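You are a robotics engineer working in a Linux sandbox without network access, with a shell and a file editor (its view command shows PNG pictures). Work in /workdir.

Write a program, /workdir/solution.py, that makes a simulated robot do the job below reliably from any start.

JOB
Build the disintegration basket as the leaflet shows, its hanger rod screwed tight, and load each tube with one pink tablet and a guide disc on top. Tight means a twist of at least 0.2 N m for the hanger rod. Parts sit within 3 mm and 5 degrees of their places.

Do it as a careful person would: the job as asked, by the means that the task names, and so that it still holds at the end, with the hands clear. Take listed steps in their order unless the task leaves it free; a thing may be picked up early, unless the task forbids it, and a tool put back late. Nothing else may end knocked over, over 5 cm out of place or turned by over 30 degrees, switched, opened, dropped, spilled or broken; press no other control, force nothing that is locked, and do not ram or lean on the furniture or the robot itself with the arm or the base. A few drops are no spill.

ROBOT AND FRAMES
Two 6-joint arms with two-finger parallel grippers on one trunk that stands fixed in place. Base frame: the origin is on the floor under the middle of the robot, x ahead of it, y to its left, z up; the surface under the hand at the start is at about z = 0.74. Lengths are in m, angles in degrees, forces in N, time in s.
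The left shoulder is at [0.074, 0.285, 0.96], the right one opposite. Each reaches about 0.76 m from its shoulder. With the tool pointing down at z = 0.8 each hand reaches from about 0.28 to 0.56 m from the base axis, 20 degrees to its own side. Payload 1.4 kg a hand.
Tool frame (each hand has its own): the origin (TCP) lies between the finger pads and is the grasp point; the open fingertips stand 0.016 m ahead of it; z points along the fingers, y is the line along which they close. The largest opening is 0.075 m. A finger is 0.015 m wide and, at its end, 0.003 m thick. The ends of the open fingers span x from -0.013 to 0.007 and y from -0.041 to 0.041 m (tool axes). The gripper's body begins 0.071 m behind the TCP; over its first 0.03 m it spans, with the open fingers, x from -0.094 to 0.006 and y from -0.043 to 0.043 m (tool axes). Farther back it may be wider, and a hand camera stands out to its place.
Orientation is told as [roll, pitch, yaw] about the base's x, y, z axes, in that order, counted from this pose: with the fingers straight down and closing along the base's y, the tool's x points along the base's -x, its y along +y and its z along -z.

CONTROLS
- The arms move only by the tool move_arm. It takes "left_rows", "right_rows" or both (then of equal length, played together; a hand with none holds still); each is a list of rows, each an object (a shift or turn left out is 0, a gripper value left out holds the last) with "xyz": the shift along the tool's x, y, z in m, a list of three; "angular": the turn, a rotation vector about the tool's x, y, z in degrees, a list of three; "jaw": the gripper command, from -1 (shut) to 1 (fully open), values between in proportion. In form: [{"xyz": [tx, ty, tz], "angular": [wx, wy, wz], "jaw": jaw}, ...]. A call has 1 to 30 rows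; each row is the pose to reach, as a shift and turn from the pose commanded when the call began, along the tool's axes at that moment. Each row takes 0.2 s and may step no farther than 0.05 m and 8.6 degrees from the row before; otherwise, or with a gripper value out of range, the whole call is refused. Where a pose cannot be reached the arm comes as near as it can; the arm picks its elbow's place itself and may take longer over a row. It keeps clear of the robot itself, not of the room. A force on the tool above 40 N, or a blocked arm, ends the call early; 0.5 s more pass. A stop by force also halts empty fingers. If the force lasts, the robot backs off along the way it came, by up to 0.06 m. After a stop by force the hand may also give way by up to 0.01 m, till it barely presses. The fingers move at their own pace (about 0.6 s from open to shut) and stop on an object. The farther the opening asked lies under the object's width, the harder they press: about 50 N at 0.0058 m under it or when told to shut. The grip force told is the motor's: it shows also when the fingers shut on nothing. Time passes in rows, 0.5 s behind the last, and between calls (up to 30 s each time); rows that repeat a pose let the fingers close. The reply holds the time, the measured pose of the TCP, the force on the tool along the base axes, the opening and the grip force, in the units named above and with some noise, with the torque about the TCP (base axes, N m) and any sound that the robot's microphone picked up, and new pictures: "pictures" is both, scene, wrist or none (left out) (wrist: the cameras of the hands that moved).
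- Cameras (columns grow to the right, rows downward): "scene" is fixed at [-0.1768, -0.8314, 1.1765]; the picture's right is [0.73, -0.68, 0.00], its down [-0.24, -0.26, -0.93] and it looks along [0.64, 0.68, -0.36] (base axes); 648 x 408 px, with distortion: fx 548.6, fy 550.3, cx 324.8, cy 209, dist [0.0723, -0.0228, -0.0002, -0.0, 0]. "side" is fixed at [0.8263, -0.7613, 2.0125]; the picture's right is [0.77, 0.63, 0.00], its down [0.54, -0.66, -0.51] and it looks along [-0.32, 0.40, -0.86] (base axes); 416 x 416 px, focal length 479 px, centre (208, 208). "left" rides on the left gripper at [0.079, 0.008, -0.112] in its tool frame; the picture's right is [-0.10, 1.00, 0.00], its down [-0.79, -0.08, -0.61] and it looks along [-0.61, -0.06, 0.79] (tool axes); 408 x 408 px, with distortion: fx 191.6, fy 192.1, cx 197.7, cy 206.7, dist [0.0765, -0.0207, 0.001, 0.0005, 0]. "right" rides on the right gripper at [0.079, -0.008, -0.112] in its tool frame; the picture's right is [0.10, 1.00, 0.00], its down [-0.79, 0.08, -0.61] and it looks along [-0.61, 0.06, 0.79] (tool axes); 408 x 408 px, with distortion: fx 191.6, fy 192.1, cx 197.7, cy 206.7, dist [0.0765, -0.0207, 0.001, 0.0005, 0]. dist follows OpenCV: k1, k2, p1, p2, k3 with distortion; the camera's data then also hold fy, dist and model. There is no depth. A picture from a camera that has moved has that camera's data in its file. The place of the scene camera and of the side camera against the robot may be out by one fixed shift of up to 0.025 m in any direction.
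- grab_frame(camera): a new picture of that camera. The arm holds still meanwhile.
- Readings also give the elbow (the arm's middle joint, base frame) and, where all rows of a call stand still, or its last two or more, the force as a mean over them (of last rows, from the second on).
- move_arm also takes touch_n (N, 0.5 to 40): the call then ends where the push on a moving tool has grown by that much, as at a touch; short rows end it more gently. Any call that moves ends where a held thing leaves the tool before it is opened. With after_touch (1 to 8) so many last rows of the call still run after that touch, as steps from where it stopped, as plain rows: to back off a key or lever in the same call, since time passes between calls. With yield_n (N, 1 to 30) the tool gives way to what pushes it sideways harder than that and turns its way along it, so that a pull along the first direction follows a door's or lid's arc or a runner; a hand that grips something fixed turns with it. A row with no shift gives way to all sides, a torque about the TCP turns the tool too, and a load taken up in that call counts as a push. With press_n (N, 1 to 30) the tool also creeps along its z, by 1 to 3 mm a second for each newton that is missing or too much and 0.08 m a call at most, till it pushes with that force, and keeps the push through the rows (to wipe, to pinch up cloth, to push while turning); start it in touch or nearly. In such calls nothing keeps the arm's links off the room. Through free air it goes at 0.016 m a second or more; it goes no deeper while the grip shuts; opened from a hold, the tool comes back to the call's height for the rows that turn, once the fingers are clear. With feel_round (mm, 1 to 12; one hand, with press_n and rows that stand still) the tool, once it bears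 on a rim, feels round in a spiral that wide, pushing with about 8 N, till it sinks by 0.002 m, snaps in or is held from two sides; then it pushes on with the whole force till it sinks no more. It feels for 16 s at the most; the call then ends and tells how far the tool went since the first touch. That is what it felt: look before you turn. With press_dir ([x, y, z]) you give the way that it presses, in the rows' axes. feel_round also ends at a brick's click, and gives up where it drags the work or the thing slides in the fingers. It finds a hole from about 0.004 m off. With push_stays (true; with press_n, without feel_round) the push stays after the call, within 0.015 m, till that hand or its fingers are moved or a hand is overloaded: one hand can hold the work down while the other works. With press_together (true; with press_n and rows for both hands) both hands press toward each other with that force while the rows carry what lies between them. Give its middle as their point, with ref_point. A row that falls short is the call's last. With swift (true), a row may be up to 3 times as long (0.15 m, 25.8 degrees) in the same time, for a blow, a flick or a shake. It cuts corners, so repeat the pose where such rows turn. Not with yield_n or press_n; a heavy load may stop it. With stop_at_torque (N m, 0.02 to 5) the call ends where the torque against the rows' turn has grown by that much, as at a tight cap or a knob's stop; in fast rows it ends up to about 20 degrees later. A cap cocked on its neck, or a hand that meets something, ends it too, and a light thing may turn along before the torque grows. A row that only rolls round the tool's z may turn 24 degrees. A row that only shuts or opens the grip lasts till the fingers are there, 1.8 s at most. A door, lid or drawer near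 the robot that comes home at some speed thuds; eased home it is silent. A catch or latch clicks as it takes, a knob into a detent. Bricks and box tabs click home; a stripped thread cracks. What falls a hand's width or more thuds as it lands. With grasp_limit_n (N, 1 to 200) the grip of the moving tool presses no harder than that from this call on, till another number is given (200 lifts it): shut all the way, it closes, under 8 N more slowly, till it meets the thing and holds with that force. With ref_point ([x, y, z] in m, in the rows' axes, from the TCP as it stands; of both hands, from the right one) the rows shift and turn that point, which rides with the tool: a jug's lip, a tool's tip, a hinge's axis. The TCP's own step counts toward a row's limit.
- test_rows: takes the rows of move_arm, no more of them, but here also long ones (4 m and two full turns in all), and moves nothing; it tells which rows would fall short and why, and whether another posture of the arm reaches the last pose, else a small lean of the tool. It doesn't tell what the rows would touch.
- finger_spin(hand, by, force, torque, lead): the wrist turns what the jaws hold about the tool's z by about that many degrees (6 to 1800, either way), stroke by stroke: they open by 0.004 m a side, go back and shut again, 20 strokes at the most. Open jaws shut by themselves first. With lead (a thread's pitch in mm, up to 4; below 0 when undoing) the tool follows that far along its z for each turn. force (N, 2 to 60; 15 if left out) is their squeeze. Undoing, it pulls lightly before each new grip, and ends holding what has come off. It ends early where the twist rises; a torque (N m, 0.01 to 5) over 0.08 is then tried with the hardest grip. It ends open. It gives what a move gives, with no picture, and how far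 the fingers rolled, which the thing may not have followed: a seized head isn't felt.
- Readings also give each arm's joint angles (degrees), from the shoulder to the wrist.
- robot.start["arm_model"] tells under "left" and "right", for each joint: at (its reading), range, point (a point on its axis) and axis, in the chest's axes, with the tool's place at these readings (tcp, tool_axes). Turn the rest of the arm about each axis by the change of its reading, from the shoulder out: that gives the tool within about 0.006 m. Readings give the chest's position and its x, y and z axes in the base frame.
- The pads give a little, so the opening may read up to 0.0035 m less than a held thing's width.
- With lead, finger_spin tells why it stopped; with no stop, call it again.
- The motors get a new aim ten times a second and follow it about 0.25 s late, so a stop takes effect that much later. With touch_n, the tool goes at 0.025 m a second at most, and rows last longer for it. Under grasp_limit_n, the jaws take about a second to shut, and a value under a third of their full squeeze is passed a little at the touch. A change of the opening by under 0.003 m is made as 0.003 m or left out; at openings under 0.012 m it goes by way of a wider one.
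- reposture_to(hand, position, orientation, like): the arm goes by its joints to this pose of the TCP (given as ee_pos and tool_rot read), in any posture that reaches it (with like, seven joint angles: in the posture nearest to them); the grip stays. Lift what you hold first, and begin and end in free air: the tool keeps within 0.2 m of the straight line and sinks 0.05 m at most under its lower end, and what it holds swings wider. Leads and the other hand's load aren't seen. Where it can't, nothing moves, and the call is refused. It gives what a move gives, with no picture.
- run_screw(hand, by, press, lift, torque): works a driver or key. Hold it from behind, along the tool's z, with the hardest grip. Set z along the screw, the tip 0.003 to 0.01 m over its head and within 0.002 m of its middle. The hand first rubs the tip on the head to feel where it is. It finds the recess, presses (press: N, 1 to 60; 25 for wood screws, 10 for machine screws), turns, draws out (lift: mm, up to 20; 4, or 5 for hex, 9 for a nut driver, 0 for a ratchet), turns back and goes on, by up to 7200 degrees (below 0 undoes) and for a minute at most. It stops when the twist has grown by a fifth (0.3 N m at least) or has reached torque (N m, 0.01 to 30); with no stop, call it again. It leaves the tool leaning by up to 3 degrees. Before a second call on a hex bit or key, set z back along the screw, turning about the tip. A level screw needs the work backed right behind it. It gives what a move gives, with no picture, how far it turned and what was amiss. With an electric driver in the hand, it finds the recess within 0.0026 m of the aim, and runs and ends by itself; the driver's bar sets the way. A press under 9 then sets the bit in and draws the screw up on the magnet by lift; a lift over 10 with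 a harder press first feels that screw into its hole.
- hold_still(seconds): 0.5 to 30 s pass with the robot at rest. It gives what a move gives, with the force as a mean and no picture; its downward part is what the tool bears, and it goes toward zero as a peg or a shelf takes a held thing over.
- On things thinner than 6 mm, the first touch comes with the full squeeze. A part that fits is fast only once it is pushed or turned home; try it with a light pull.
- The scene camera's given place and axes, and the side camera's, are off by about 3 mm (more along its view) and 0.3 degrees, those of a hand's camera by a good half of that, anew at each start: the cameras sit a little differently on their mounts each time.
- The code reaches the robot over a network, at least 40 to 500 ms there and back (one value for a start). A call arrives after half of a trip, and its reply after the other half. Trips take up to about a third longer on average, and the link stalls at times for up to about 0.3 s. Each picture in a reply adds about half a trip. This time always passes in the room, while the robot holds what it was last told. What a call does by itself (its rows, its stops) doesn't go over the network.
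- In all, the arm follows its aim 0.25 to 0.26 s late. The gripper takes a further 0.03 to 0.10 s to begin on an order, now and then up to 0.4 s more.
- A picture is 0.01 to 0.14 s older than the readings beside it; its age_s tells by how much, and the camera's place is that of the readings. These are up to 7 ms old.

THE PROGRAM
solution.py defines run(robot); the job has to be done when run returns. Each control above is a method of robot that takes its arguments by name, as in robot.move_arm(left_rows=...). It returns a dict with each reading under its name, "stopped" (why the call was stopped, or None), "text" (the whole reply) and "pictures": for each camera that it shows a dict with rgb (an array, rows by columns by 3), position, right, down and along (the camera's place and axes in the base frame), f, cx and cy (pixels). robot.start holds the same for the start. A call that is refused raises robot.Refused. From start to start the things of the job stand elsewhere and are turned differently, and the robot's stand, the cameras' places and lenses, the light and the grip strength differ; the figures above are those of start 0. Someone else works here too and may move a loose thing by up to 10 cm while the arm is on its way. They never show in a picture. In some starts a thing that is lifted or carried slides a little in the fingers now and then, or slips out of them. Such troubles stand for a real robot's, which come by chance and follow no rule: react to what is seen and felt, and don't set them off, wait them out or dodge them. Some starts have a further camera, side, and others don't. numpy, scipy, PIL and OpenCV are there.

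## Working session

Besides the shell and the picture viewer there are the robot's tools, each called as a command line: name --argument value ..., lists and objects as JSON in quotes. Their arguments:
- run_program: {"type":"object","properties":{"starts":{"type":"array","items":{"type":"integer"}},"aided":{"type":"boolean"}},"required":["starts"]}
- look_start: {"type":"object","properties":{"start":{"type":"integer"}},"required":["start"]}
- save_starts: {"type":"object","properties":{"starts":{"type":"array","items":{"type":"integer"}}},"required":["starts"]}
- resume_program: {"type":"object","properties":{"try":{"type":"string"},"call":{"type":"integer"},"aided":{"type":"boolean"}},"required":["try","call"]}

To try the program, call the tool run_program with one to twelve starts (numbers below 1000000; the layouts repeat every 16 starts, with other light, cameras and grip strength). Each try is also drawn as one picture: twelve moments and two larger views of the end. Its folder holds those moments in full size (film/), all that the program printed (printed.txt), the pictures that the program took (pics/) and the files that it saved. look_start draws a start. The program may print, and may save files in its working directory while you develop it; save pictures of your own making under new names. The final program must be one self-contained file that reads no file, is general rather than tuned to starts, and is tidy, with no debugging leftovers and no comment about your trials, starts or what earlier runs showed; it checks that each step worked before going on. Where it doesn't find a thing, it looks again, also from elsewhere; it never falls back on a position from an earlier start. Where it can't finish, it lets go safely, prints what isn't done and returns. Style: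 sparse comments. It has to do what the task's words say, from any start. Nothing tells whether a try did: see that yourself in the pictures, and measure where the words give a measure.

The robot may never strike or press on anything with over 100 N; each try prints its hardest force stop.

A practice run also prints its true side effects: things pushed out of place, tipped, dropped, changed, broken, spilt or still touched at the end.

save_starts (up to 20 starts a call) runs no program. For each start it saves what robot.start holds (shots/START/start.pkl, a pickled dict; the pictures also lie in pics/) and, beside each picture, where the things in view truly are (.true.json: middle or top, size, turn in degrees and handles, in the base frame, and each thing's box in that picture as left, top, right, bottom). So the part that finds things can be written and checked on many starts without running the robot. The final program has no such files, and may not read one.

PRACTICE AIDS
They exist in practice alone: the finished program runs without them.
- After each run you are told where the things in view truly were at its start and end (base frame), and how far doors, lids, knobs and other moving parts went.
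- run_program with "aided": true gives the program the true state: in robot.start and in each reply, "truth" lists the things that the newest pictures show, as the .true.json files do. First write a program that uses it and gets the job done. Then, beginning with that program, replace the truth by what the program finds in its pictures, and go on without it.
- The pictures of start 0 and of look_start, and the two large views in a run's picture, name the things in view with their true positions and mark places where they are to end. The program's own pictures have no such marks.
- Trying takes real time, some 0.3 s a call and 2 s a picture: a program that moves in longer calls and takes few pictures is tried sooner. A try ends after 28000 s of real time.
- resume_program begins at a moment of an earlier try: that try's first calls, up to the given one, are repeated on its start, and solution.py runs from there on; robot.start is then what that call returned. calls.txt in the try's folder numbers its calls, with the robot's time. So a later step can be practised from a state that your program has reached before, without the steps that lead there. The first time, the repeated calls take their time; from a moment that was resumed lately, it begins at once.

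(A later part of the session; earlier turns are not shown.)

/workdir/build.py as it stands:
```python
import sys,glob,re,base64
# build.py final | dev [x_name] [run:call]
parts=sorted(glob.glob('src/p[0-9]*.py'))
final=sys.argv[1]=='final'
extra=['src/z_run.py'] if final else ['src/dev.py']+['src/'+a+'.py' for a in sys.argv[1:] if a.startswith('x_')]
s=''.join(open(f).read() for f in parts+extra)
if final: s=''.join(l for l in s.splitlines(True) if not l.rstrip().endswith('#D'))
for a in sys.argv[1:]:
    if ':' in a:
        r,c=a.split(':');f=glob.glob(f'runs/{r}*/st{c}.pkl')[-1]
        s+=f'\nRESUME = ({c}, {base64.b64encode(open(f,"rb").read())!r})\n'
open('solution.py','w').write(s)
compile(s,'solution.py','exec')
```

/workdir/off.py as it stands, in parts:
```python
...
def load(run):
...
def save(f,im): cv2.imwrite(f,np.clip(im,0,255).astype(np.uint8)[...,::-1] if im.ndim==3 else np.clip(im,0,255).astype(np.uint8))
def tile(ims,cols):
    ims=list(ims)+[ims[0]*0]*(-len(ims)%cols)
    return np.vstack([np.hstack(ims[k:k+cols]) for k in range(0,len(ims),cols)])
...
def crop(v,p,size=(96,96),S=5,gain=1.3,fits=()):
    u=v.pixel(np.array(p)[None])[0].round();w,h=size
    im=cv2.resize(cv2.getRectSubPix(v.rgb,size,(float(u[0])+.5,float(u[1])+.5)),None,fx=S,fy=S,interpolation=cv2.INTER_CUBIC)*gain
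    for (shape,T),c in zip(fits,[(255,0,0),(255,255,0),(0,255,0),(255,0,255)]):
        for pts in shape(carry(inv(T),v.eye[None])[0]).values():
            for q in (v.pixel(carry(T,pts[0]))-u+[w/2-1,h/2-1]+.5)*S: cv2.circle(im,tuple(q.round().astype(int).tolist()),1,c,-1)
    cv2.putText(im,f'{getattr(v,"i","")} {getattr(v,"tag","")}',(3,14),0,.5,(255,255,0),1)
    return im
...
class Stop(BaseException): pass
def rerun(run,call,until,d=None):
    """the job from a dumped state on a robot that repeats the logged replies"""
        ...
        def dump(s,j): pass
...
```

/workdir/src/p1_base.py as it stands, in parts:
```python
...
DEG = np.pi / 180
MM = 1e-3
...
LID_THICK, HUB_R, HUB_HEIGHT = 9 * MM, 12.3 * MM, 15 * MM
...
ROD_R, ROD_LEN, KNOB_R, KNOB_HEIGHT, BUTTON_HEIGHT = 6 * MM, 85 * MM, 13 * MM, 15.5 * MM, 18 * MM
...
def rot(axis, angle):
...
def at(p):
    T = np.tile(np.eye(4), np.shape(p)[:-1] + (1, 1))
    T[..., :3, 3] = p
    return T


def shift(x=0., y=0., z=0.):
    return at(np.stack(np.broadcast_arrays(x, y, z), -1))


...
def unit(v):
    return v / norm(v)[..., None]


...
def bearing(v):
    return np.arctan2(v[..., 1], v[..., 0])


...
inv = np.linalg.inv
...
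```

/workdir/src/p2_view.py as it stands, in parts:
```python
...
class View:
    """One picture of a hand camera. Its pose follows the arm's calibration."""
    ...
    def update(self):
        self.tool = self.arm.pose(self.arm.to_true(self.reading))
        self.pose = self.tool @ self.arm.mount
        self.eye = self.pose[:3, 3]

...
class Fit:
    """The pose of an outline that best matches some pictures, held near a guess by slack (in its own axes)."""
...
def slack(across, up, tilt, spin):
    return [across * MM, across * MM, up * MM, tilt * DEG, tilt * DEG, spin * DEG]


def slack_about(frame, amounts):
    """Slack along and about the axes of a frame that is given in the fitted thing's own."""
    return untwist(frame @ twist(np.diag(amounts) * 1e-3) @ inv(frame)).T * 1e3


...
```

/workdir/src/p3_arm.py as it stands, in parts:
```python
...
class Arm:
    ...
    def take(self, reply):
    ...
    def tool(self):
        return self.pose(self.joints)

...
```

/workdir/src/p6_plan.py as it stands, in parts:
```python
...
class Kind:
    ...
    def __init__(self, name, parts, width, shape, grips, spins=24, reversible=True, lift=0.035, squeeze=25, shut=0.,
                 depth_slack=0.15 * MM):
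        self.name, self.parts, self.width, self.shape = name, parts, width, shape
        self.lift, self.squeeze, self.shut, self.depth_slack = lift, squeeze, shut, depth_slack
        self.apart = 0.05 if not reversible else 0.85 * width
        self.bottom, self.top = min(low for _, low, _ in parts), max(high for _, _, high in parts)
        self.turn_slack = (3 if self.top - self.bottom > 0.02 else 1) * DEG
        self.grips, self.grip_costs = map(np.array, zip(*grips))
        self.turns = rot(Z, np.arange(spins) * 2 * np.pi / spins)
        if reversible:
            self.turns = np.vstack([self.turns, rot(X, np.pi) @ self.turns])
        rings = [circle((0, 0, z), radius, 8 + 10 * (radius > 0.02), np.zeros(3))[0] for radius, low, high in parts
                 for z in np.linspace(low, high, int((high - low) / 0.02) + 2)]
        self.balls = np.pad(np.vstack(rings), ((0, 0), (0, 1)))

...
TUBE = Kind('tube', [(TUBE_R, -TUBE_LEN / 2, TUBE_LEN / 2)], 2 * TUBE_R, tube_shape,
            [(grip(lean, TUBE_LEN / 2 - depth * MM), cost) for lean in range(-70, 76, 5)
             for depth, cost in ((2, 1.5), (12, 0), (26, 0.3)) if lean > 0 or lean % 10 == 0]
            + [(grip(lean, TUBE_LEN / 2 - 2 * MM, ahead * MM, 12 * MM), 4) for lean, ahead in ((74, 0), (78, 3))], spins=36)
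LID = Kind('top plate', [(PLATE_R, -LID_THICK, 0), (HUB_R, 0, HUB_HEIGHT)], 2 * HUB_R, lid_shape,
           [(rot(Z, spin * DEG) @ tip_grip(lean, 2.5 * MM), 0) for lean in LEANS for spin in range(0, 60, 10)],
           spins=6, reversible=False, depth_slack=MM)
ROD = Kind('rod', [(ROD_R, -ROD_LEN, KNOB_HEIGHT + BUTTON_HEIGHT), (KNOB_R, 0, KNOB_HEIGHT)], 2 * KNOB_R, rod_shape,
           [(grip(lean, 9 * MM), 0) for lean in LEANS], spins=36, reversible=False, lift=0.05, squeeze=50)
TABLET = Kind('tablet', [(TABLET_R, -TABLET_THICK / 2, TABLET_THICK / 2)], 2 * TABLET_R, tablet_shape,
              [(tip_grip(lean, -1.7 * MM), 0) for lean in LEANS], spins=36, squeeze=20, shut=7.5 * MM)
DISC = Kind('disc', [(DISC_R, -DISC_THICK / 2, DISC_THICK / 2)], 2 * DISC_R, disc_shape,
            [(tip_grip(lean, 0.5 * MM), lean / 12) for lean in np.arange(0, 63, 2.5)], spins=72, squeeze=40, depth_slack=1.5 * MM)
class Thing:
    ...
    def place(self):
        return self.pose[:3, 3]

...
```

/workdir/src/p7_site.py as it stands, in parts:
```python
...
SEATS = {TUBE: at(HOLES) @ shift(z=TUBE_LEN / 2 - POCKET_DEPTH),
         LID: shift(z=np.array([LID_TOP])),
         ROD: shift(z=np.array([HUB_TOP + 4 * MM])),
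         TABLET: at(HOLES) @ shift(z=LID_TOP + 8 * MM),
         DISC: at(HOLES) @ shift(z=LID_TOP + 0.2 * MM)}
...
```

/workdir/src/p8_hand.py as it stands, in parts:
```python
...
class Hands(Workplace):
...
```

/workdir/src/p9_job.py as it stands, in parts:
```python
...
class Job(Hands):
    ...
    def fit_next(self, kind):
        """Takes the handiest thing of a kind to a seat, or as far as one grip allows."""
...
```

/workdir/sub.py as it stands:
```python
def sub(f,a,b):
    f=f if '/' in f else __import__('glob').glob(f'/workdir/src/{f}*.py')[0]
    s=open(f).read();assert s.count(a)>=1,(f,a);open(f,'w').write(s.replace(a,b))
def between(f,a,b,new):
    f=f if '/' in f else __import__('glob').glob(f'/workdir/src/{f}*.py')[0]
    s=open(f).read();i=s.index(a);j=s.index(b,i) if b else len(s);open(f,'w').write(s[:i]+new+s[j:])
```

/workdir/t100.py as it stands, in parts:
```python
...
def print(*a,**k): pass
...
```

```bash
cd /workdir; for r in 124 125; do echo == $r; grep -v glide runs/049_start$r/dbg.txt | grep -B22 -A12 "SETBACK" | cut -c1-170; done
```

```text
== 124
  go right 14 34 0 [319. -40. 848.] [ 46.  10. 130.   6.   3.   5.]
  sight tube 0.68 65 [-0.19  0.38  0.12] 2.0
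  sight tube 0.72 63 [-0.05 -0.03 -0.08] 1.8
  tips 56.51813886290807 [-0.31 -0.33 -0.06]
  width 0.0251 21.2
  go right 4 14 -9 [ 465. -123.  921.] [ 24.  18. 102.  26.   2.   3.]
  slid 38 40 [ 0.39 -0.03  0.41] [-0.37 -0.7   0.31]
  load [38.    0.51] [0.35 0.05 0.41] [-0.22 -0.76  0.17]
  lower plate 0.96 151 [-0.12 -0.14  0.17] [ 0.1  -0.02  0.01]
  slid 36 36 [-0.48  0.06 -0.24] [-0.34  1.09  0.22]
  load [36.    0.51] [-0.49  0.06 -0.25] [-0.32  1.07  0.2 ]
  lower plate 0.93 228 [-0.29  1.11 -0.38] [ 0.16 -0.01  0.08]
  slid 35 35 [-0.19 -0.48 -0.11] [ 0.42  0.92 -0.3 ]
  load [35.    0.49] [-0.19 -0.42 -0.05] [ 0.35  0.79 -0.25]
  lower plate 0.91 223 [ 0.13 -0.14 -0.31] [ 0.1   0.06 -0.05]
  slid 37 34 [-0.1  -0.24  0.1 ] [-0.1   0.46  0.1 ]
  load [37.    0.51] [-0.06 -0.14  0.12] [-0.02  0.28  0.02]
  lower plate 0.95 230 [-0.26  0.29 -0.67] [0.13 0.07 0.02]
  enter [0. 0. 0.] [ 0.21 -0.62 -5.75]
  load [33.    0.45] [0.22 0.3  0.15] [-0.38 -0.72  0.28]
  sunk 5.6
  tube 0.42 10 [-0.23 -0.14  0.07] [ 0. -0.  0.]
SETBACK the tube is not in its place call 78
DUMP 78
  go right 1 13 -35 [ 316. -347.  980.] [-10.   8.  97.  76.   0.   0.]
  go right 1 6 -35 [ 309. -226.  980.] [17.  8. 97. 76.  0.  0.]
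  go right 5 18 -1 [ 238. -111.  980.] [47.  8. 97. 76. -0. -0.]
  go right 4 16 -2 [344.  35. 980.] [50. 36. 57. 73. -0. -0.]
  go right 1 6 -35 [430. -63. 980.] [33. 36. 57. 73. -0. -0.]
  go right 1 7 -35 [ 485. -189.  980.] [15. 36. 57. 73.  0.  0.]
  go right 1 7 -35 [ 498. -341.  980.] [-5. 36. 57. 73.  0.  0.]
  go right 1 12 -35 [ 233. -401. 1000.] [-29.  -5. 105.  81.   1.   1.]
  go left 1 5 -35 [316. 347. 980.] [11.  8. 97. 76.  0.  0.]
  go left 1 6 -35 [309. 226. 980.] [-16.   7.  97.  76.   1.   0.]
  go left 5 18 -2 [238. 111. 980.] [-46.   7.  97.  76.   1.   1.]
== 125
  sight tube 0.47 41 [0.39 0.58 0.01] 1.6
  sight tube 0.57 51 [-0.09  0.09 -0.17] 3.1
  tips 65.65580305144152 [-0.18 -0.11 -0.74]
  width 0.0248 22.8
  go left 14 24 0 [552.  59. 932.] [-30.  41.  67.  37. -18. -24.]
  slid 48 48 [ 0.35  0.12 -1.15] [-0.3  -0.94  0.25]
  load [48.   0.6] [ 0.49  0.11 -1.2 ] [-0.25 -0.82  0.19]
  lower plate 0.84 74 [ 0.01  0.16 -0.15] [0.14 0.03 0.06]
  slid 39 40 [-0.56 -0.18  0.19] [ 0.02  0.87 -0.02]
  load [39.    0.49] [-0.54 -0.15  0.17] [ 0.05  0.84 -0.04]
  lower plate 0.8 112 [-0.2   0.04 -0.1 ] [ 0.18 -0.1   0.14]
  slid 35 35 [-0.09  0.02  0.18] [ 0.03  0.14 -0.02]
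  load [35.    0.44] [-0.08  0.01  0.18] [ 0.01  0.13 -0.01]
  lower plate 0.85 119 [-0.22  0.41 -0.19] [ 0.24 -0.09  0.2 ]
  enter [0. 0. 0.] [-0.45  0.11 -7.05]
  load [34.    0.42] [0.42 0.03 0.12] [-0.03 -0.65  0.03]
  sunk 6.9
  tube 0.96 23 [-0.62 -0.59 -0.64] [ 0. -0. -0.]
DUMP 309
TUBE 0 [651.23 508.76 754.15] ('left', 6.2, False, 33, 60) call 309
  go left 13 38 -3 [625. 492. 795.] [ 17.  66.  50.  33.  -8. -13.]
  sight tube 0.0 0 [0. 0. 0.] 0.0
SETBACK the tube is not where it was call 311
DUMP 311
  go left 1 19 -12 [307. 373. 980.] [16.  8. 97. 76. -0. -0.]
  go left 1 6 -35 [313. 251. 980.] [-11.   8.  97.  76.   0.   0.]
  go left 3 11 -12 [255. 130. 980.] [-40.   7.  97.  76.   0.   0.]
  go left 1 10 -13 [375.  -4. 980.] [-44.  36.  58.  72.   1.   0.]
  go left 1 6 -35 [451. 102. 980.] [-27.  36.  58.  72.   0.   0.]
  go left 1 6 -35 [493. 233. 980.] [-9. 36. 58. 72.  0.  0.]
  go left 1 7 -35 [489. 386. 980.] [11. 36. 58. 72. -0. -0.]
  go left 1 12 -35 [ 231.  400. 1000.] [ 30.  -5. 106.  80.  -0.  -0.]
  go right 1 4 -35 [ 312. -373.  980.] [-16.   8.  97.  76.  -0.  -0.]
  go right 1 6 -35 [ 318. -252.  980.] [10.  8. 97. 76. -0. -0.]
  go right 1 9 -17 [ 259. -130.  980.] [40.  7. 97. 76. -1. -1.]
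```

```bash
cd /workdir; for r in 120 123 124 125 128 131; do echo == $r; grep -v glide runs/049_start$r/dbg.txt | sed -n '/^ROD/,/stud/p' | grep "ROD\|sight\|slid\|load\|enter\|SLID" | cut -c1-110; done
```

```text
== 120
ROD 0 [ 599.92 -239.74  830.  ] ('right', 3.6, True, 30, 30) call 383
  sight rod 0.42 61 [ 1.03 -0.15  0.84] 3.2
  sight rod 0.46 68 [0.31 0.33 0.52] 0.2
  slid 115 114 [0.47 0.24 0.66] [-0.06 -4.56  0.08]
  load [115.     0.91] [-0.02 -0.09 -0.42] [ 0.17  0.67 -0.11]
  slid 98 110 [0.57 0.37 0.95] [-0.21 -5.27  0.14]
  load [98.    0.77] [-0.14 -0.14  0.  ] [-0.    1.51 -0.01]
  slid 103 109 [0.73 0.54 0.91] [-0.15 -6.79  0.11]
  load [103.    0.8] [-0.05 -0.11 -0.06] [-0.06  0.81  0.03]
  slid 101 115 [0.27 0.27 0.06] [ 0.05 -2.07 -0.02]
  load [101.     0.78] [-0.28 -0.2   0.09] [-0.    2.31 -0.01]
  slid 94 111 [0.55 0.45 0.06] [ 0.05 -4.37 -0.01]
  load [94.    0.72] [-0.18 -0.11  0.23] [ 0.06  1.43 -0.05]
  enter [0. 0. 0.] [1.9  1.66 2.27]
  load [86.    0.66] [0.01 0.06 0.03] [-0.02 -0.22  0.02]
  slid 102 115 [0.7  0.55 0.51] [ 0.06 -5.25 -0.04]
  load [102.    0.8] [0.27 0.19 0.67] [ 0.09 -1.88 -0.06]
  slid 90 109 [ 0.42  0.36 -0.14] [ 0.04 -3.28 -0.03]
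  load [90.    0.69] [-0.18 -0.2  -0.28] [-0.08  1.65  0.07]
  slid 88 110 [0.65 0.56 0.11] [ 0.07 -4.95 -0.05]
  load [88.    0.68] [-0.06 -0.06 -0.07] [ 0.02  0.5  -0.02]
  slid 93 113 [0.71 0.63 0.17] [ 0.11 -5.55 -0.08]
  load [93.    0.72] [-0.21 -0.1  -0.52] [ 0.11  1.53 -0.1 ]
  slid 84 114 [1.23 0.94 0.57] [-0.04 -6.98  0.02]
  SLID? [92, 116]
  load [114.    0.9] [1.23 0.94 0.57] [-0.04 -6.98  0.02]
  enter [-0.  0.  0.] [ -0.11  -0.42 -12.24]
  load [99.    0.77] [-0.17 -0.13  0.01] [ 0.08  1.27 -0.05]
== 123
ROD 0 [ 571.97 -230.94  830.  ] ('right', 3.6, True, 25, 25) call 335
  sight rod 0.56 78 [1.89 0.49 0.71] 0.4
  sight rod 0.55 80 [ 0.3  -0.05  0.33] -0.8
  slid 116 116 [-0.12 -0.05 -0.53] [ 0.83  1.52 -0.4 ]
  load [116.     0.94] [-0.14 -0.12 -0.48] [ 0.77  1.48 -0.38]
  slid 111 111 [-0.01  0.05 -0.03] [-0.03  0.07  0.02]
  load [111.    0.9] [-0.02  0.04 -0.03] [-0.04  0.06  0.02]
  enter [0. 0. 0.] [  0.07  -0.26 -10.78]
  load [101.     0.81] [ 0.14  0.08 -0.01] [-0.15 -1.01  0.07]
== 124
ROD 0 [ 556.29 -250.98  830.  ] ('right', 3.3, True, 30, 30) call 338
  sight rod 0.61 87 [0.14 0.56 0.23] 2.9
  sight rod 0.43 62 [-0.69  0.12 -0.85] -2.4
  slid 109 109 [ 0.02 -0.04  1.48] [ 0.05  0.72 -0.04]
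  load [109.     0.86] [-0.01 -0.05  1.36] [ 0.05  0.63 -0.03]
  slid 109 109 [-0.13 -0.15  0.12] [ 0.01  2.1  -0.03]
  load [109.     0.87] [-0.17 -0.16  0.12] [ 0.02  2.07 -0.04]
  slid 103 106 [0.86 0.64 0.94] [-0.17 -7.12  0.2 ]
  load [103.    0.8] [-0.21 -0.16 -0.02] [ 0.03  2.24 -0.05]
  slid 90 104 [ 0.92  0.52 -6.73] [-0.27 -8.04  0.23]
  load [90.   0.7] [-0.13 -0.18 -0.23] [-0.06  1.74  0.03]
  slid 96 111 [0.65 0.56 0.27] [-0.01 -6.25  0.04]
  load [96.    0.75] [0.22 0.11 0.29] [ 0.01 -1.88 -0.  ]
  enter [0. 0. 0.] [2.96 1.09 2.52]
  load [105.     0.83] [ 0.19  0.19 -0.01] [-0.01 -1.91  0.02]
  slid 111 111 [0.15 0.11 1.01] [-0.08 -1.66  0.05]
  load [111.     0.88] [0.22 0.15 0.97] [-0.08 -1.62  0.05]
  slid 115 115 [-0.18 -0.07  0.05] [ 0.11  1.41 -0.08]
  load [115.     0.91] [-0.17 -0.08  0.04] [ 0.1   1.4  -0.07]
  slid 105 107 [  0.92   0.53 -10.57] [-0.23 -6.7   0.21]
  load [105.     0.83] [ 0.03  0.03 -0.06] [-0.06 -0.25  0.04]
  slid 117 117 [0.14 0.15 0.02] [ 0.03 -1.14 -0.02]
  load [117.     0.93] [0.13 0.13 0.03] [ 0.01 -1.15 -0.01]
  slid 106 106 [-0.17 -0.07  0.  ] [ 0.11  1.61 -0.09]
  load [106.     0.84] [-0.18 -0.1   0.02] [ 0.1   1.59 -0.08]
  enter [-0.  0.  0.] [1.47 0.53 1.47]
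  load [101.     0.79] [-0.19 -0.21 -0.17] [-0.08  1.99  0.06]
  slid 103 113 [0.37 0.3  0.38] [-0.01 -3.42  0.01]
  load [103.     0.82] [0.16 0.15 0.36] [ 0.06 -1.51 -0.05]
  slid 102 108 [0.08 0.04 3.02] [-0.06 -0.37  0.04]
  load [102.     0.81] [-0.1  -0.09 -0.12] [-0.04  0.98  0.03]
  slid 99 114 [0.07 0.12 0.21] [ 0.   -3.07 -0.01]
  load [99.    0.77] [-0.05 -0.04 -0.03] [ 0.03  0.45 -0.02]
  enter [ 0.09 -1.    0.  ] [ 0.98 -0.68  0.97]
  load [99.    0.79] [0.08 0.03 0.01] [-0.01 -0.66  0.01]
  slid 99 112 [0.35 0.22 0.1 ] [-0.1  -2.78  0.07]
  load [99.    0.79] [0.14 0.08 0.1 ] [-0.04 -1.21  0.03]
  slid 99 106 [  0.85   0.62 -12.11] [-0.15 -7.67  0.15]
  load [99.    0.79] [-0.17 -0.14 -0.22] [-0.07  1.64  0.04]
  slid 96 116 [0.07 0.15 0.37] [ 0.06 -3.31 -0.03]
  load [96.    0.75] [-0.24 -0.09 -0.27] [ 0.22  1.93 -0.2 ]
  slid 93 107 [0.88 0.6  0.37] [-0.17 -5.13  0.12]
  load [93.    0.72] [-0.11 -0.05 -0.33] [ 0.08  1.03 -0.07]
  slid 90 112 [0.73 0.49 0.83] [-0.25 -6.26  0.2 ]
  load [90.   0.7] [-0.19 -0.19 -0.15] [-0.01  1.92  0.01]
  enter [0.7  0.92 0.  ] [2.53 0.63 0.3 ]
  load [88.    0.68] [0.35 0.14 0.11] [-0.21 -2.26  0.2 ]
  slid 104 114 [0.58 0.56 0.88] [ 0.05 -5.64 -0.05]
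  load [104.     0.81] [0.23 0.2  0.46] [ 0.06 -1.91 -0.05]
  slid 100 116 [0.14 0.18 0.48] [-0.08 -3.93  0.06]
  load [100.     0.78] [-0.11 -0.08 -0.11] [-0.02  1.07  0.01]
  slid 94 110 [0.51 0.44 0.48] [-0.03 -4.79  0.04]
  load [94.    0.73] [-0.11 -0.05 -0.36] [ 0.05  1.   -0.05]
  slid 93 111 [0.66 0.46 0.83] [-0.14 -5.79  0.12]
  load [93.    0.72] [-0.03 -0.16 -0.14] [-0.11  0.89  0.11]
  slid 87 115 [0.69 0.76 0.97] [ 0.09 -6.9  -0.07]
  SLID? [87, 115]
  load [115.     0.91] [0.69 0.76 0.97] [ 0.09 -6.9  -0.07]
  enter [-1.29 -0.23  0.  ] [  0.72   0.33 -10.11]
  load [106.     0.84] [0.16 0.09 0.06] [-0.08 -1.2   0.06]
== 125
ROD 0 [ 612.48 -108.08  830.  ] ('right', 7.9, True, 50, 50) call 444
  sight rod 0.59 81 [1.57 0.52 1.26] 0.1
  sight rod 0.62 95 [ 0.13 -0.14  0.23] 3.2
  slid 107 109 [  0.31   0.45 -10.53] [-0.2  -5.6   0.19]
  load [107.     0.82] [-0.12 -0.11 -0.62] [ 0.11  1.6  -0.13]
  slid 109 111 [ 0.51  0.49 -1.66] [-0.3  -6.36  0.37]
  load [109.     0.83] [ 0.01 -0.03 -0.04] [-0.    0.34  0.  ]
  slid 102 115 [0.36 0.4  0.89] [-0.18 -4.42  0.22]
  load [102.     0.77] [-0.13 -0.07 -0.13] [ 0.09  1.19 -0.13]
  slid 95 110 [0.43 0.39 0.02] [-0.08 -1.03  0.1 ]
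  load [95.    0.72] [-0.18 -0.17 -0.12] [ 0.12  1.86 -0.16]
  slid 105 114 [0.34 0.34 0.26] [-0.17 -2.99  0.2 ]
  load [105.    0.8] [-0.21 -0.16 -0.38] [ 0.16  1.93 -0.21]
  enter [0. 0. 0.] [1.22 0.89 1.11]
  load [98.    0.74] [-0.05 -0.07 -0.11] [-0.03  0.64  0.05]
  slid 93 114 [0.6  0.53 0.75] [-0.32 -5.63  0.37]
  load [93.   0.7] [0.09 0.05 0.09] [-0.01 -0.6   0.01]
  slid 90 109 [0.54 0.48 0.66] [-0.36 -5.    0.41]
  load [90.    0.69] [0.03 0.08 0.09] [ 0.01 -0.43 -0.03]
  slid 95 110 [0.53 0.42 0.54] [-0.38 -4.51  0.44]
  load [95.    0.73] [-0.13 -0.17 -0.35] [ 0.03  1.5  -0.02]
  slid 90 109 [0.65 0.57 0.97] [-0.39 -6.    0.44]
  load [90.    0.69] [-0.16 -0.16 -0.22] [ 0.1   1.52 -0.12]
  slid 86 115 [0.83 0.74 1.2 ] [-0.55 -7.6   0.58]
  SLID? [84, 114]
  load [115.     0.88] [0.83 0.74 1.2 ] [-0.55 -7.6   0.58]
  enter [-0.  0.  0.] [ -1.07  -0.93 -12.18]
  load [96.    0.73] [0.03 0.12 0.15] [-0.01 -0.51  0.  ]
== 128
ROD 0 [ 635.51 -327.49  830.  ] ('right', 4.0, True, 30, 30) call 458
  sight rod 0.62 89 [ 1.92 -0.45  0.82] 2.0
  sight rod 0.6 89 [0.13 0.07 0.19] 2.1
  slid 117 122 [ 0.68  0.3  -0.5 ] [-0.01 -4.03  0.02]
  load [117.     0.89] [-0.32 -0.15 -1.07] [ 0.01  1.9  -0.02]
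  slid 116 124 [ 0.09 -0.03  0.07] [-0.09 -0.41  0.05]
  load [116.     0.89] [-0.36 -0.2   0.13] [-0.05  1.94  0.03]
  slid 112 122 [ 0.48  0.23 -0.11] [-0.03 -2.38  0.02]
  load [112.     0.85] [ 0.22  0.1  -0.04] [-0.05 -1.05  0.03]
  slid 110 125 [ 0.25  0.15 -0.08] [ 0.02 -1.3  -0.01]
  load [110.     0.84] [-0.27 -0.1  -0.02] [ 0.    1.44 -0.  ]
  slid 108 121 [0.54 0.23 0.01] [ 0.   -2.71 -0.  ]
  load [108.     0.81] [-0.35 -0.14  0.2 ] [ 0.04  1.82 -0.03]
  enter [0. 0. 0.] [0.23 0.01 1.37]
  load [103.     0.77] [-0.19 -0.07  0.05] [-0.01  1.02  0.  ]
  slid 107 117 [0.77 0.37 0.07] [ 0.   -5.48  0.  ]
  load [107.    0.8] [0.38 0.16 0.13] [ 0.02 -1.91 -0.01]
  slid 97 111 [ 0.4   0.22 -0.  ] [-0.02 -3.55  0.01]
  load [97.    0.73] [-0.32 -0.16 -0.19] [-0.09  1.73  0.07]
  slid 103 111 [0.66 0.35 0.19] [ 0.02 -5.01 -0.03]
  load [103.     0.77] [0.31 0.22 0.17] [ 0.2  -1.7  -0.15]
  slid 107 119 [ 0.68  0.3  -0.11] [-0.13 -3.46  0.1 ]
  load [107.    0.8] [-0.07 -0.05  0.04] [-0.18  0.43  0.13]
  slid 104 115 [ 0.81  0.36 -0.15] [ 0.05 -3.98 -0.02]
  load [104.     0.79] [ 0.31  0.12 -0.1 ] [ 0.02 -1.55 -0.01]
  enter [-0.  0.  0.] [1.23 0.74 0.8 ]
  load [104.     0.78] [-0.28 -0.08 -0.01] [ 0.08  1.4  -0.06]
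  slid 106 120 [0.46 0.2  0.09] [-0.09 -3.84  0.07]
  load [106.     0.81] [0.23 0.09 0.03] [-0.03 -1.18  0.03]
  slid 112 122 [0.23 0.1  0.05] [-0.05 -2.63  0.04]
  load [112.     0.84] [-0.18 -0.1   0.11] [-0.06  0.98  0.04]
  slid 103 118 [ 1.31  0.63 -0.2 ] [ 0.07 -6.62 -0.03]
  load [103.     0.79] [ 0.24  0.11 -0.08] [ 0.03 -1.26 -0.02]
  slid 113 119 [ 0.82  0.38 -0.15] [ 0.   -4.02  0.01]
  load [113.     0.85] [-0.27 -0.17  0.04] [-0.12  1.47  0.08]
  slid 110 122 [ 0.45  0.29 -0.04] [ 0.09 -3.9  -0.04]
  load [110.     0.84] [ 0.28  0.17 -0.05] [ 0.07 -1.52 -0.03]
  enter [ 0.09 -1.    0.  ] [1.12 0.66 1.17]
  load [108.     0.81] [-0.25 -0.12  0.12] [-0.05  1.3   0.03]
  slid 106 114 [ 1.13  0.5  -6.86] [ 0.1  -6.93 -0.02]
  load [106.    0.8] [-0.08 -0.08  0.1 ] [ 0.    0.47 -0.  ]
  slid 96 119 [ 0.7   0.43 -0.18] [ 0.11 -3.75 -0.05]
  load [96.    0.72] [-0.32 -0.07 -0.39] [ 0.12  1.59 -0.1 ]
  slid 91 117 [0.78 0.43 0.36] [ 0.01 -5.64  0.  ]
  load [91.    0.68] [-0.02 -0.01 -0.07] [-0.13  0.15  0.1 ]
  slid 105 116 [0.8  0.43 0.39] [ 0.09 -5.73 -0.05]
  load [105.     0.79] [0.29 0.13 0.17] [ 0.11 -1.4  -0.08]
  slid 102 116 [0.48 0.26 0.21] [-0.01 -4.08  0.02]
  load [102.     0.77] [0.23 0.09 0.16] [-0.06 -1.14  0.05]
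  enter [0.7  0.92 0.  ] [ 1.08 -0.2   0.93]
  load [103.     0.77] [-0.22 -0.12 -0.24] [-0.01  1.18  0.01]
  slid 96 114 [0.47 0.27 0.31] [ 0.01 -4.1   0.01]
  load [96.    0.73] [0.34 0.12 0.23] [-0.09 -1.67  0.07]
  slid 105 120 [ 0.19  0.21 -0.07] [ 0.17 -2.53 -0.09]
  load [105.     0.79] [-0.24 -0.08 -0.11] [ 0.06  1.18 -0.05]
  slid 99 111 [0.4  0.27 0.1 ] [ 0.09 -3.63 -0.03]
  load [99.    0.74] [-0.06 -0.   -0.09] [-0.04  0.29  0.03]
  slid 99 117 [0.45 0.23 0.24] [ 0.09 -3.87 -0.04]
  load [99.    0.74] [-0.26 -0.12  0.24] [ 0.06  1.37 -0.06]
  slid 111 117 [ 0.74  0.4  -0.02] [ 0.07 -5.34 -0.03]
  load [111.     0.83] [-0.36 -0.2  -0.69] [-0.05  1.95  0.03]
  enter [-1.29 -0.23  0.  ] [1.11 1.49 0.09]
  load [105.     0.78] [-0.06 -0.02 -0.12] [ 0.13  0.39 -0.12]
  slid 94 124 [1.78 0.85 0.53] [-0.06 -7.35  0.07]
  SLID? [87, 121]
  load [124.     0.95] [1.78 0.85 0.53] [-0.06 -7.35  0.07]
  slid 123 123 [-0.02 -0.02  0.02] [ 0.05  0.08 -0.04]
  load [123.     0.94] [-0.02 -0.02  0.01] [ 0.05  0.08 -0.03]
  enter [ 1.23 -0.78  0.  ] [  0.27   0.36 -15.2 ]
  load [108.     0.82] [ 0.13  0.04 -0.08] [ 0.02 -0.61 -0.01]
== 131
ROD 0 [ 579.99 -265.21  830.  ] ('right', 3.4, True, 30, 30) call 322
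  sight rod 0.36 51 [0.88 0.07 0.78] 2.8
  sight rod 0.47 69 [-0.49 -0.88 -0.76] 2.5
  slid 101 113 [  0.46   0.34 -10.98] [-0.65 -5.08  0.33]
  load [101.    0.8] [-0.03  0.11  0.45] [-0.15  0.23  0.1 ]
  slid 98 98 [  0.73   0.39 -12.64] [-0.48 -5.97  0.25]
  load [98.    0.78] [0.01 0.03 0.23] [-0.04  0.19  0.03]
  enter [0. 0. 0.] [  0.51  -0.15 -10.61]
  load [94.    0.74] [0.18 0.14 0.44] [-0.02 -1.67  0.02]
```

```bash
cd /workdir; cat > t107.py <<'E'
from off import *
import pickle
out=[]
for run in sorted(glob.glob('runs/04[2349]_start*/log.pkl')):
    name=run.split('/')[1]
    txt=open(f'runs/{name}/dbg.txt').read()
    import re
    m=re.search(r'^ROD.*\(\'(\w+)\'.*call (\d+)',txt,re.M)
    if not m: continue
    c0=int(m.group(2));c1=int(re.search(r'^DUMP (\d+)',txt[m.end():],re.M).group(1))
    d=pickle.load(open(run,'rb'))
    job=rerun(name,c0,c1,d)
    rec=[]
    def see_load(s,arm,view,may_slide=True):
        rec.append(arm.hold.copy());raise Stop
    Hands.see_load=see_load
    import off;off.print=lambda *a,**k:None
    try: job.fit_next(ROD)
    except Stop: pass
    except Exception as e: print(name,'err',e)
    if not rec: print(name,'no');continue
    for i in range(c0,c1):
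        nm,kw,rep=d['log'][i]
        for a in job.arms:
            if a.side+'_width' in rep: a.take(rep)
            if kw.get(a.side+'_rows') and kw.get('pictures'): a.slack=0.
            if a.side in (rep.get('pictures') or {}) and kw.get('tag') in('gate','low','rim'):
                v=View(a,rep['pictures'][a.side]);t=[t for t in rep['truth'] if 'rod' in t['name']]
                v.rgb=v.rgb.astype(np.uint8)
                out.append(dict(run=name,i=i,tag=kw['tag'],view={k:x for k,x in vars(v).items() if k!='arm'},bench=a.bench_colour,hold=rec[0],truth=t[0] if t else None,base=job.base))
    print(name,c0,c1,len(out),flush=True)
pickle.dump(out,open('v/rods.pkl','wb'))
E
python3 t107.py 2>&1 | tail -20
```

```text
042_start101 no
043_start113 293 340 3
043_start114 370 435 9
043_start116 319 362 12
043_start119 no
044_start118 345 396 18
044_start121 336 445 35
044_start122 303 361 41
049_start120 383 462 54
049_start123 335 376 57
049_start124 338 482 86
049_start125 444 540 100
049_start128 458 676 134
049_start131 322 359 137
```

```bash
cd /workdir; cat > t108.py <<'E'
from off import *
import pickle
R=pickle.load(open('v/rods.pkl','rb'))
def mk(r):
    v=View.__new__(View);vars(v).update(r['view']);v.rgb=v.rgb.astype(np.float32);v.arm=SimpleNamespace(bench_colour=r['bench']);v.i=r['i'];v.tag=r['tag'];return v
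if __name__=='__main__':
  for r in R:
    if r['run'][-3:] not in ('128','124','121','125') or r['i']%3: continue
    v=mk(r);guess=v.tool@r['hold']
    pinch=v.tool@shift(z=0.01);level=at(pinch[:3,3])@rot(Z,bearing(pinch[:3,1])-np.pi/2)
    room=slack_about(inv(guess)@level,[.15*MM,.3*MM,1.2*MM,.7*DEG,.01*DEG,.7*DEG])
    c=[Fit([v],rod_shape,level@rot(Y,t*DEG)@inv(level)@guess,room).count for t in range(-8,9,2)]
    print(r['run'][-3:],r['i'],r['tag'],c,'model tilt',round(np.arccos(guess[2,2])/DEG,1),r['truth'] and (r['truth']['tilt'],np.array(r['truth']['centre'])*1e3))
  ims=[]
  for r in [r for r in R if r['run'][-3:]=='128'][::6][:6]:
    v=mk(r);guess=v.tool@r['hold']
    ims.append(crop(v,(guess@shift(z=-.03))[:3,3],(70,130),5,1.2,[(rod_shape,guess)]))
  save('v/a.png',tile(ims,3))
E
python3 t108.py
```

```text
121 375 low [91, 95, 97, 94, 97, 99, 95, 88, 76] model tilt 5.6 None
121 387 rim [103, 103, 104, 103, 111, 104, 96, 99, 89] model tilt 4.2 None
121 393 low [95, 96, 95, 95, 97, 95, 87, 91, 83] model tilt 5.7 None
121 396 low [99, 103, 106, 108, 110, 106, 101, 90, 85] model tilt 6.2 None
121 411 rim [96, 101, 103, 96, 100, 101, 90, 86, 90] model tilt 7.9 None
121 420 low [95, 98, 99, 102, 107, 98, 91, 90, 87] model tilt 5.9 None
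121 435 rim [99, 106, 110, 108, 103, 99, 92, 86, 80] model tilt 1.5 None
124 354 gate [90, 97, 94, 99, 101, 105, 97, 84, 69] model tilt 1.9 None
124 363 low [91, 99, 100, 100, 105, 105, 93, 93, 82] model tilt 2.8 None
124 375 rim [88, 102, 103, 102, 106, 103, 99, 92, 90] model tilt 5.2 None
124 387 low [94, 100, 104, 102, 109, 104, 102, 95, 79] model tilt 2.7 None
124 432 low [84, 94, 95, 94, 102, 103, 103, 93, 77] model tilt 7.0 None
124 459 low [98, 107, 107, 104, 108, 107, 103, 96, 82] model tilt 7.6 None
124 471 rim [92, 102, 106, 92, 100, 97, 93, 85, 83] model tilt 1.6 None
125 465 gate [105, 106, 108, 108, 105, 106, 99, 83, 82] model tilt 2.3 None
125 477 low [104, 105, 108, 109, 107, 108, 93, 94, 87] model tilt 2.5 None
125 510 low [95, 101, 102, 101, 103, 109, 103, 96, 82] model tilt 8.2 None
125 516 low [105, 106, 111, 112, 107, 112, 103, 93, 82] model tilt 9.2 None
128 477 gate [99, 110, 122, 109, 116, 116, 108, 96, 96] model tilt 2.1 None
128 507 rim [104, 108, 113, 109, 116, 114, 109, 109, 100] model tilt 7.2 None
128 543 rim [98, 105, 104, 107, 117, 115, 103, 101, 85] model tilt 4.9 None
128 549 low [97, 109, 114, 114, 121, 123, 105, 104, 102] model tilt 3.9 None
128 552 low [95, 105, 109, 114, 117, 116, 104, 96, 97] model tilt 4.9 None
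128 561 low [98, 108, 113, 113, 123, 119, 112, 103, 100] model tilt 5.3 None
128 570 rim [100, 110, 113, 112, 113, 117, 102, 100, 90] model tilt 4.6 None
128 585 low [104, 107, 117, 111, 113, 116, 109, 99, 93] model tilt 6.8 None
128 597 low [106, 110, 118, 113, 111, 115, 103, 95, 93] model tilt 6.5 None
128 606 rim [98, 104, 112, 114, 112, 119, 107, 106, 99] model tilt 6.2 None
128 651 low [98, 106, 115, 110, 116, 123, 110, 110, 98] model tilt 9.4 None
```

View /workdir/v/a.png

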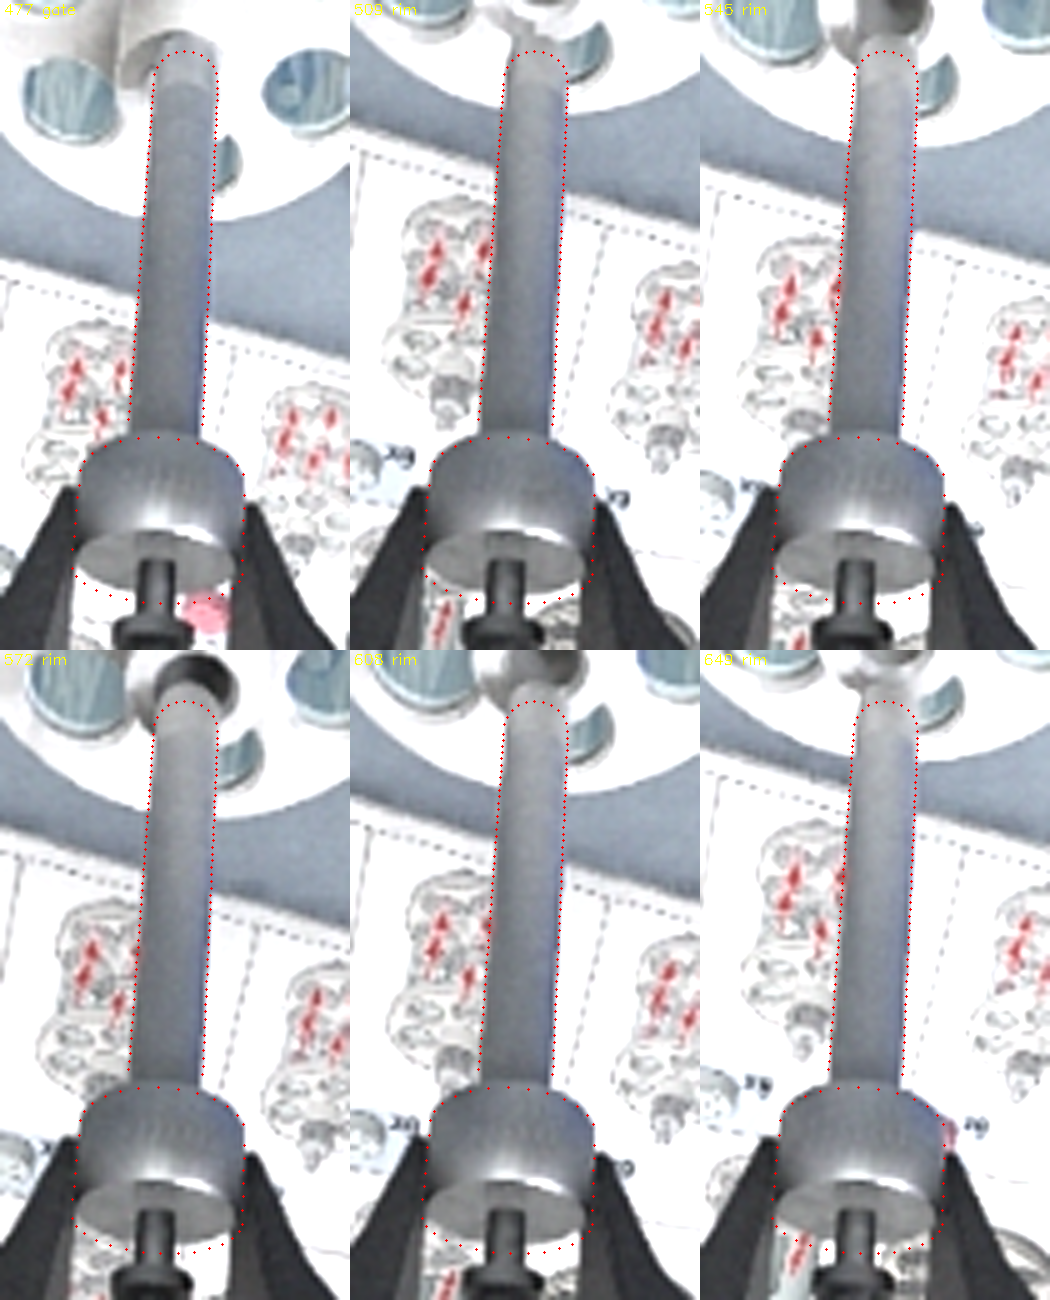

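```bash
cd /workdir; cat > t109.py <<'E'
from t108 import *
runs=sorted({r['run'] for r in R})
for run in runs:
    rs=[r for r in R if r['run']==run];res=[]
    last=[r for r in rs if r['tag']=='rim'][-1];v=mk(last)
    lid=Fit([v],lid_shape,last['base']@SEATS[LID][0],slack(2,1,.3,1))
    def err(hold):
        P=v.tool@hold;tip=(P@shift(z=-ROD_LEN))[:3,3];ax=P[:3,2]
        p=tip+ax*((lid.place[2]+HUB_HEIGHT-tip[2])/ax[2]);e=(p-lid.place)*1e3
        away=unit((tip-v.eye)*[1,1,0]);return f'{e@away:5.1f}{np.cross(away,e)[2]:5.1f}'
    out=[err(last['hold'])]
    for turn,anchor in ((3,0),(.5,0),(.3,0),(1,1),(3,1)):
        hold=rs[0]['hold']
        for r in rs[:4]:
            if r['tag']=='rim':break
            w=mk(r);guess=w.tool@(r['hold'] if anchor else hold)
            pinch=w.tool@shift(z=0.01);level=at(pinch[:3,3])@rot(Z,bearing(pinch[:3,1])-np.pi/2)
            room=slack_about(inv(guess)@level,[.15*MM,.3*MM,1.2*MM,.7*DEG,turn*DEG,.7*DEG])
            hold=inv(w.tool)@Fit([w],rod_shape,guess,room).pose
        out.append(err(hold))
    print(run,len(rs),' |'.join(out))
E
python3 t109.py
```

```text
043_start113 3   2.0  0.0 |  0.4 -0.2 |  0.5 -0.2 |  0.8 -0.2 |  0.5 -0.2 |  0.4 -0.2
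043_start114 6   2.2  0.4 | -2.8 -0.6 |  0.3 -0.5 |  0.5 -0.5 |  0.3 -0.4 |  0.2 -0.4
043_start116 3   2.1  0.2 | -0.3  0.0 |  0.1  0.0 |  2.2  0.0 | -0.2  0.0 | -0.3  0.0
044_start118 6   2.0  0.8 | -0.9  0.0 | -0.8  0.0 |  2.0  0.0 | -0.6  0.0 | -0.9  0.0
044_start121 17   0.9 -0.9 | -7.5  0.2 | -0.3 -0.2 | -0.2 -0.2 | -0.3 -0.2 | -0.3 -0.2
044_start122 6   0.2  0.1 |  0.2 -0.2 |  0.2 -0.2 |  0.2 -0.2 |  0.1 -0.2 |  0.1 -0.2
049_start120 13  -0.3  0.5 | -7.9  0.5 | -2.0  0.2 | -1.5  0.2 | -1.5  0.2 | -1.6  0.2
049_start123 3   2.5  1.4 |  0.3  0.5 |  0.3  0.5 |  1.7  0.4 |  0.3  0.5 |  0.2  0.5
049_start124 29  -0.4 -0.3 |-10.0 -0.1 | -1.2 -0.5 | -1.1 -0.5 | -1.0 -0.5 | -1.0 -0.5
049_start125 14   1.3  0.3 | -3.0  0.1 | -1.6  0.1 | -0.0  0.2 |  1.1  0.2 | -0.8  0.2
049_start128 34   2.9 -0.9 | -3.1 -0.7 |  0.9 -0.8 |  1.0 -0.8 |  0.9 -0.8 |  0.8 -0.8
049_start131 3  -0.3 -0.9 | -0.7 -0.4 | -0.4 -0.4 | -0.0 -0.4 | -0.7 -0.4 | -0.7 -0.4
```

```bash
cd /workdir; python3 - <<'E'
import glob,re,collections
C=collections.defaultdict(list)
for f in sorted(glob.glob('runs/04[349]*/dbg.txt')):
    kind=None
    for l in open(f):
        m=re.match(r'(TUBE|TOP PLATE|ROD|TABLET|DISC) ',l)
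        if m: kind=m.group(1);C[kind].append(0)
        if l.startswith('  enter'): C[kind][-1]+=1
for k,v in C.items(): print(k,sorted(collections.Counter(v).items()))
E
grep -h "^  tube " runs/04[349]*/dbg.txt | awk '{print $2}' | sort -n | head -8 | tr '\n' ' '
```

```text
TUBE [(0, 9), (1, 86), (2, 6), (4, 1)]
TOP PLATE [(1, 13)]
ROD [(1, 8), (2, 2), (3, 1), (5, 1), (6, 1)]
TABLET [(0, 86)]
DISC [(0, 78)]
0.18 0.21 0.25 0.29 0.42 0.42 0.62 0.62 
```

```bash
cd /workdir; cat > e.py <<'E'
from sub import *
sub('p6',"""                 depth_slack=0.15 * MM):
        self.name, self.parts, self.width, self.shape = name, parts, width, shape
        self.lift, self.squeeze, self.shut, self.depth_slack = lift, squeeze, shut, depth_slack
""","""                 depth_slack=0.15 * MM, turn_slack=DEG):
        self.name, self.parts, self.width, self.shape = name, parts, width, shape
        self.lift, self.squeeze, self.shut = lift, squeeze, shut
        self.depth_slack, self.turn_slack = depth_slack, turn_slack
""")
sub('p6',"        self.turn_slack = (3 if self.top - self.bottom > 0.02 else 1) * DEG\n","")
sub('p6',"for lean, ahead in ((74, 0), (78, 3))], spins=36)","for lean, ahead in ((74, 0), (78, 3))],\n            spins=36, turn_slack=3 * DEG)")
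sub('p6',"spins=6, reversible=False, depth_slack=MM)","spins=6, reversible=False, depth_slack=MM, turn_slack=3 * DEG)")
sub('p6',"reversible=False, lift=0.05, squeeze=50)","reversible=False, lift=0.05, squeeze=50, turn_slack=0.5 * DEG)")
E
python3 e.py; python3 build.py dev
```

```text
(no output)
```

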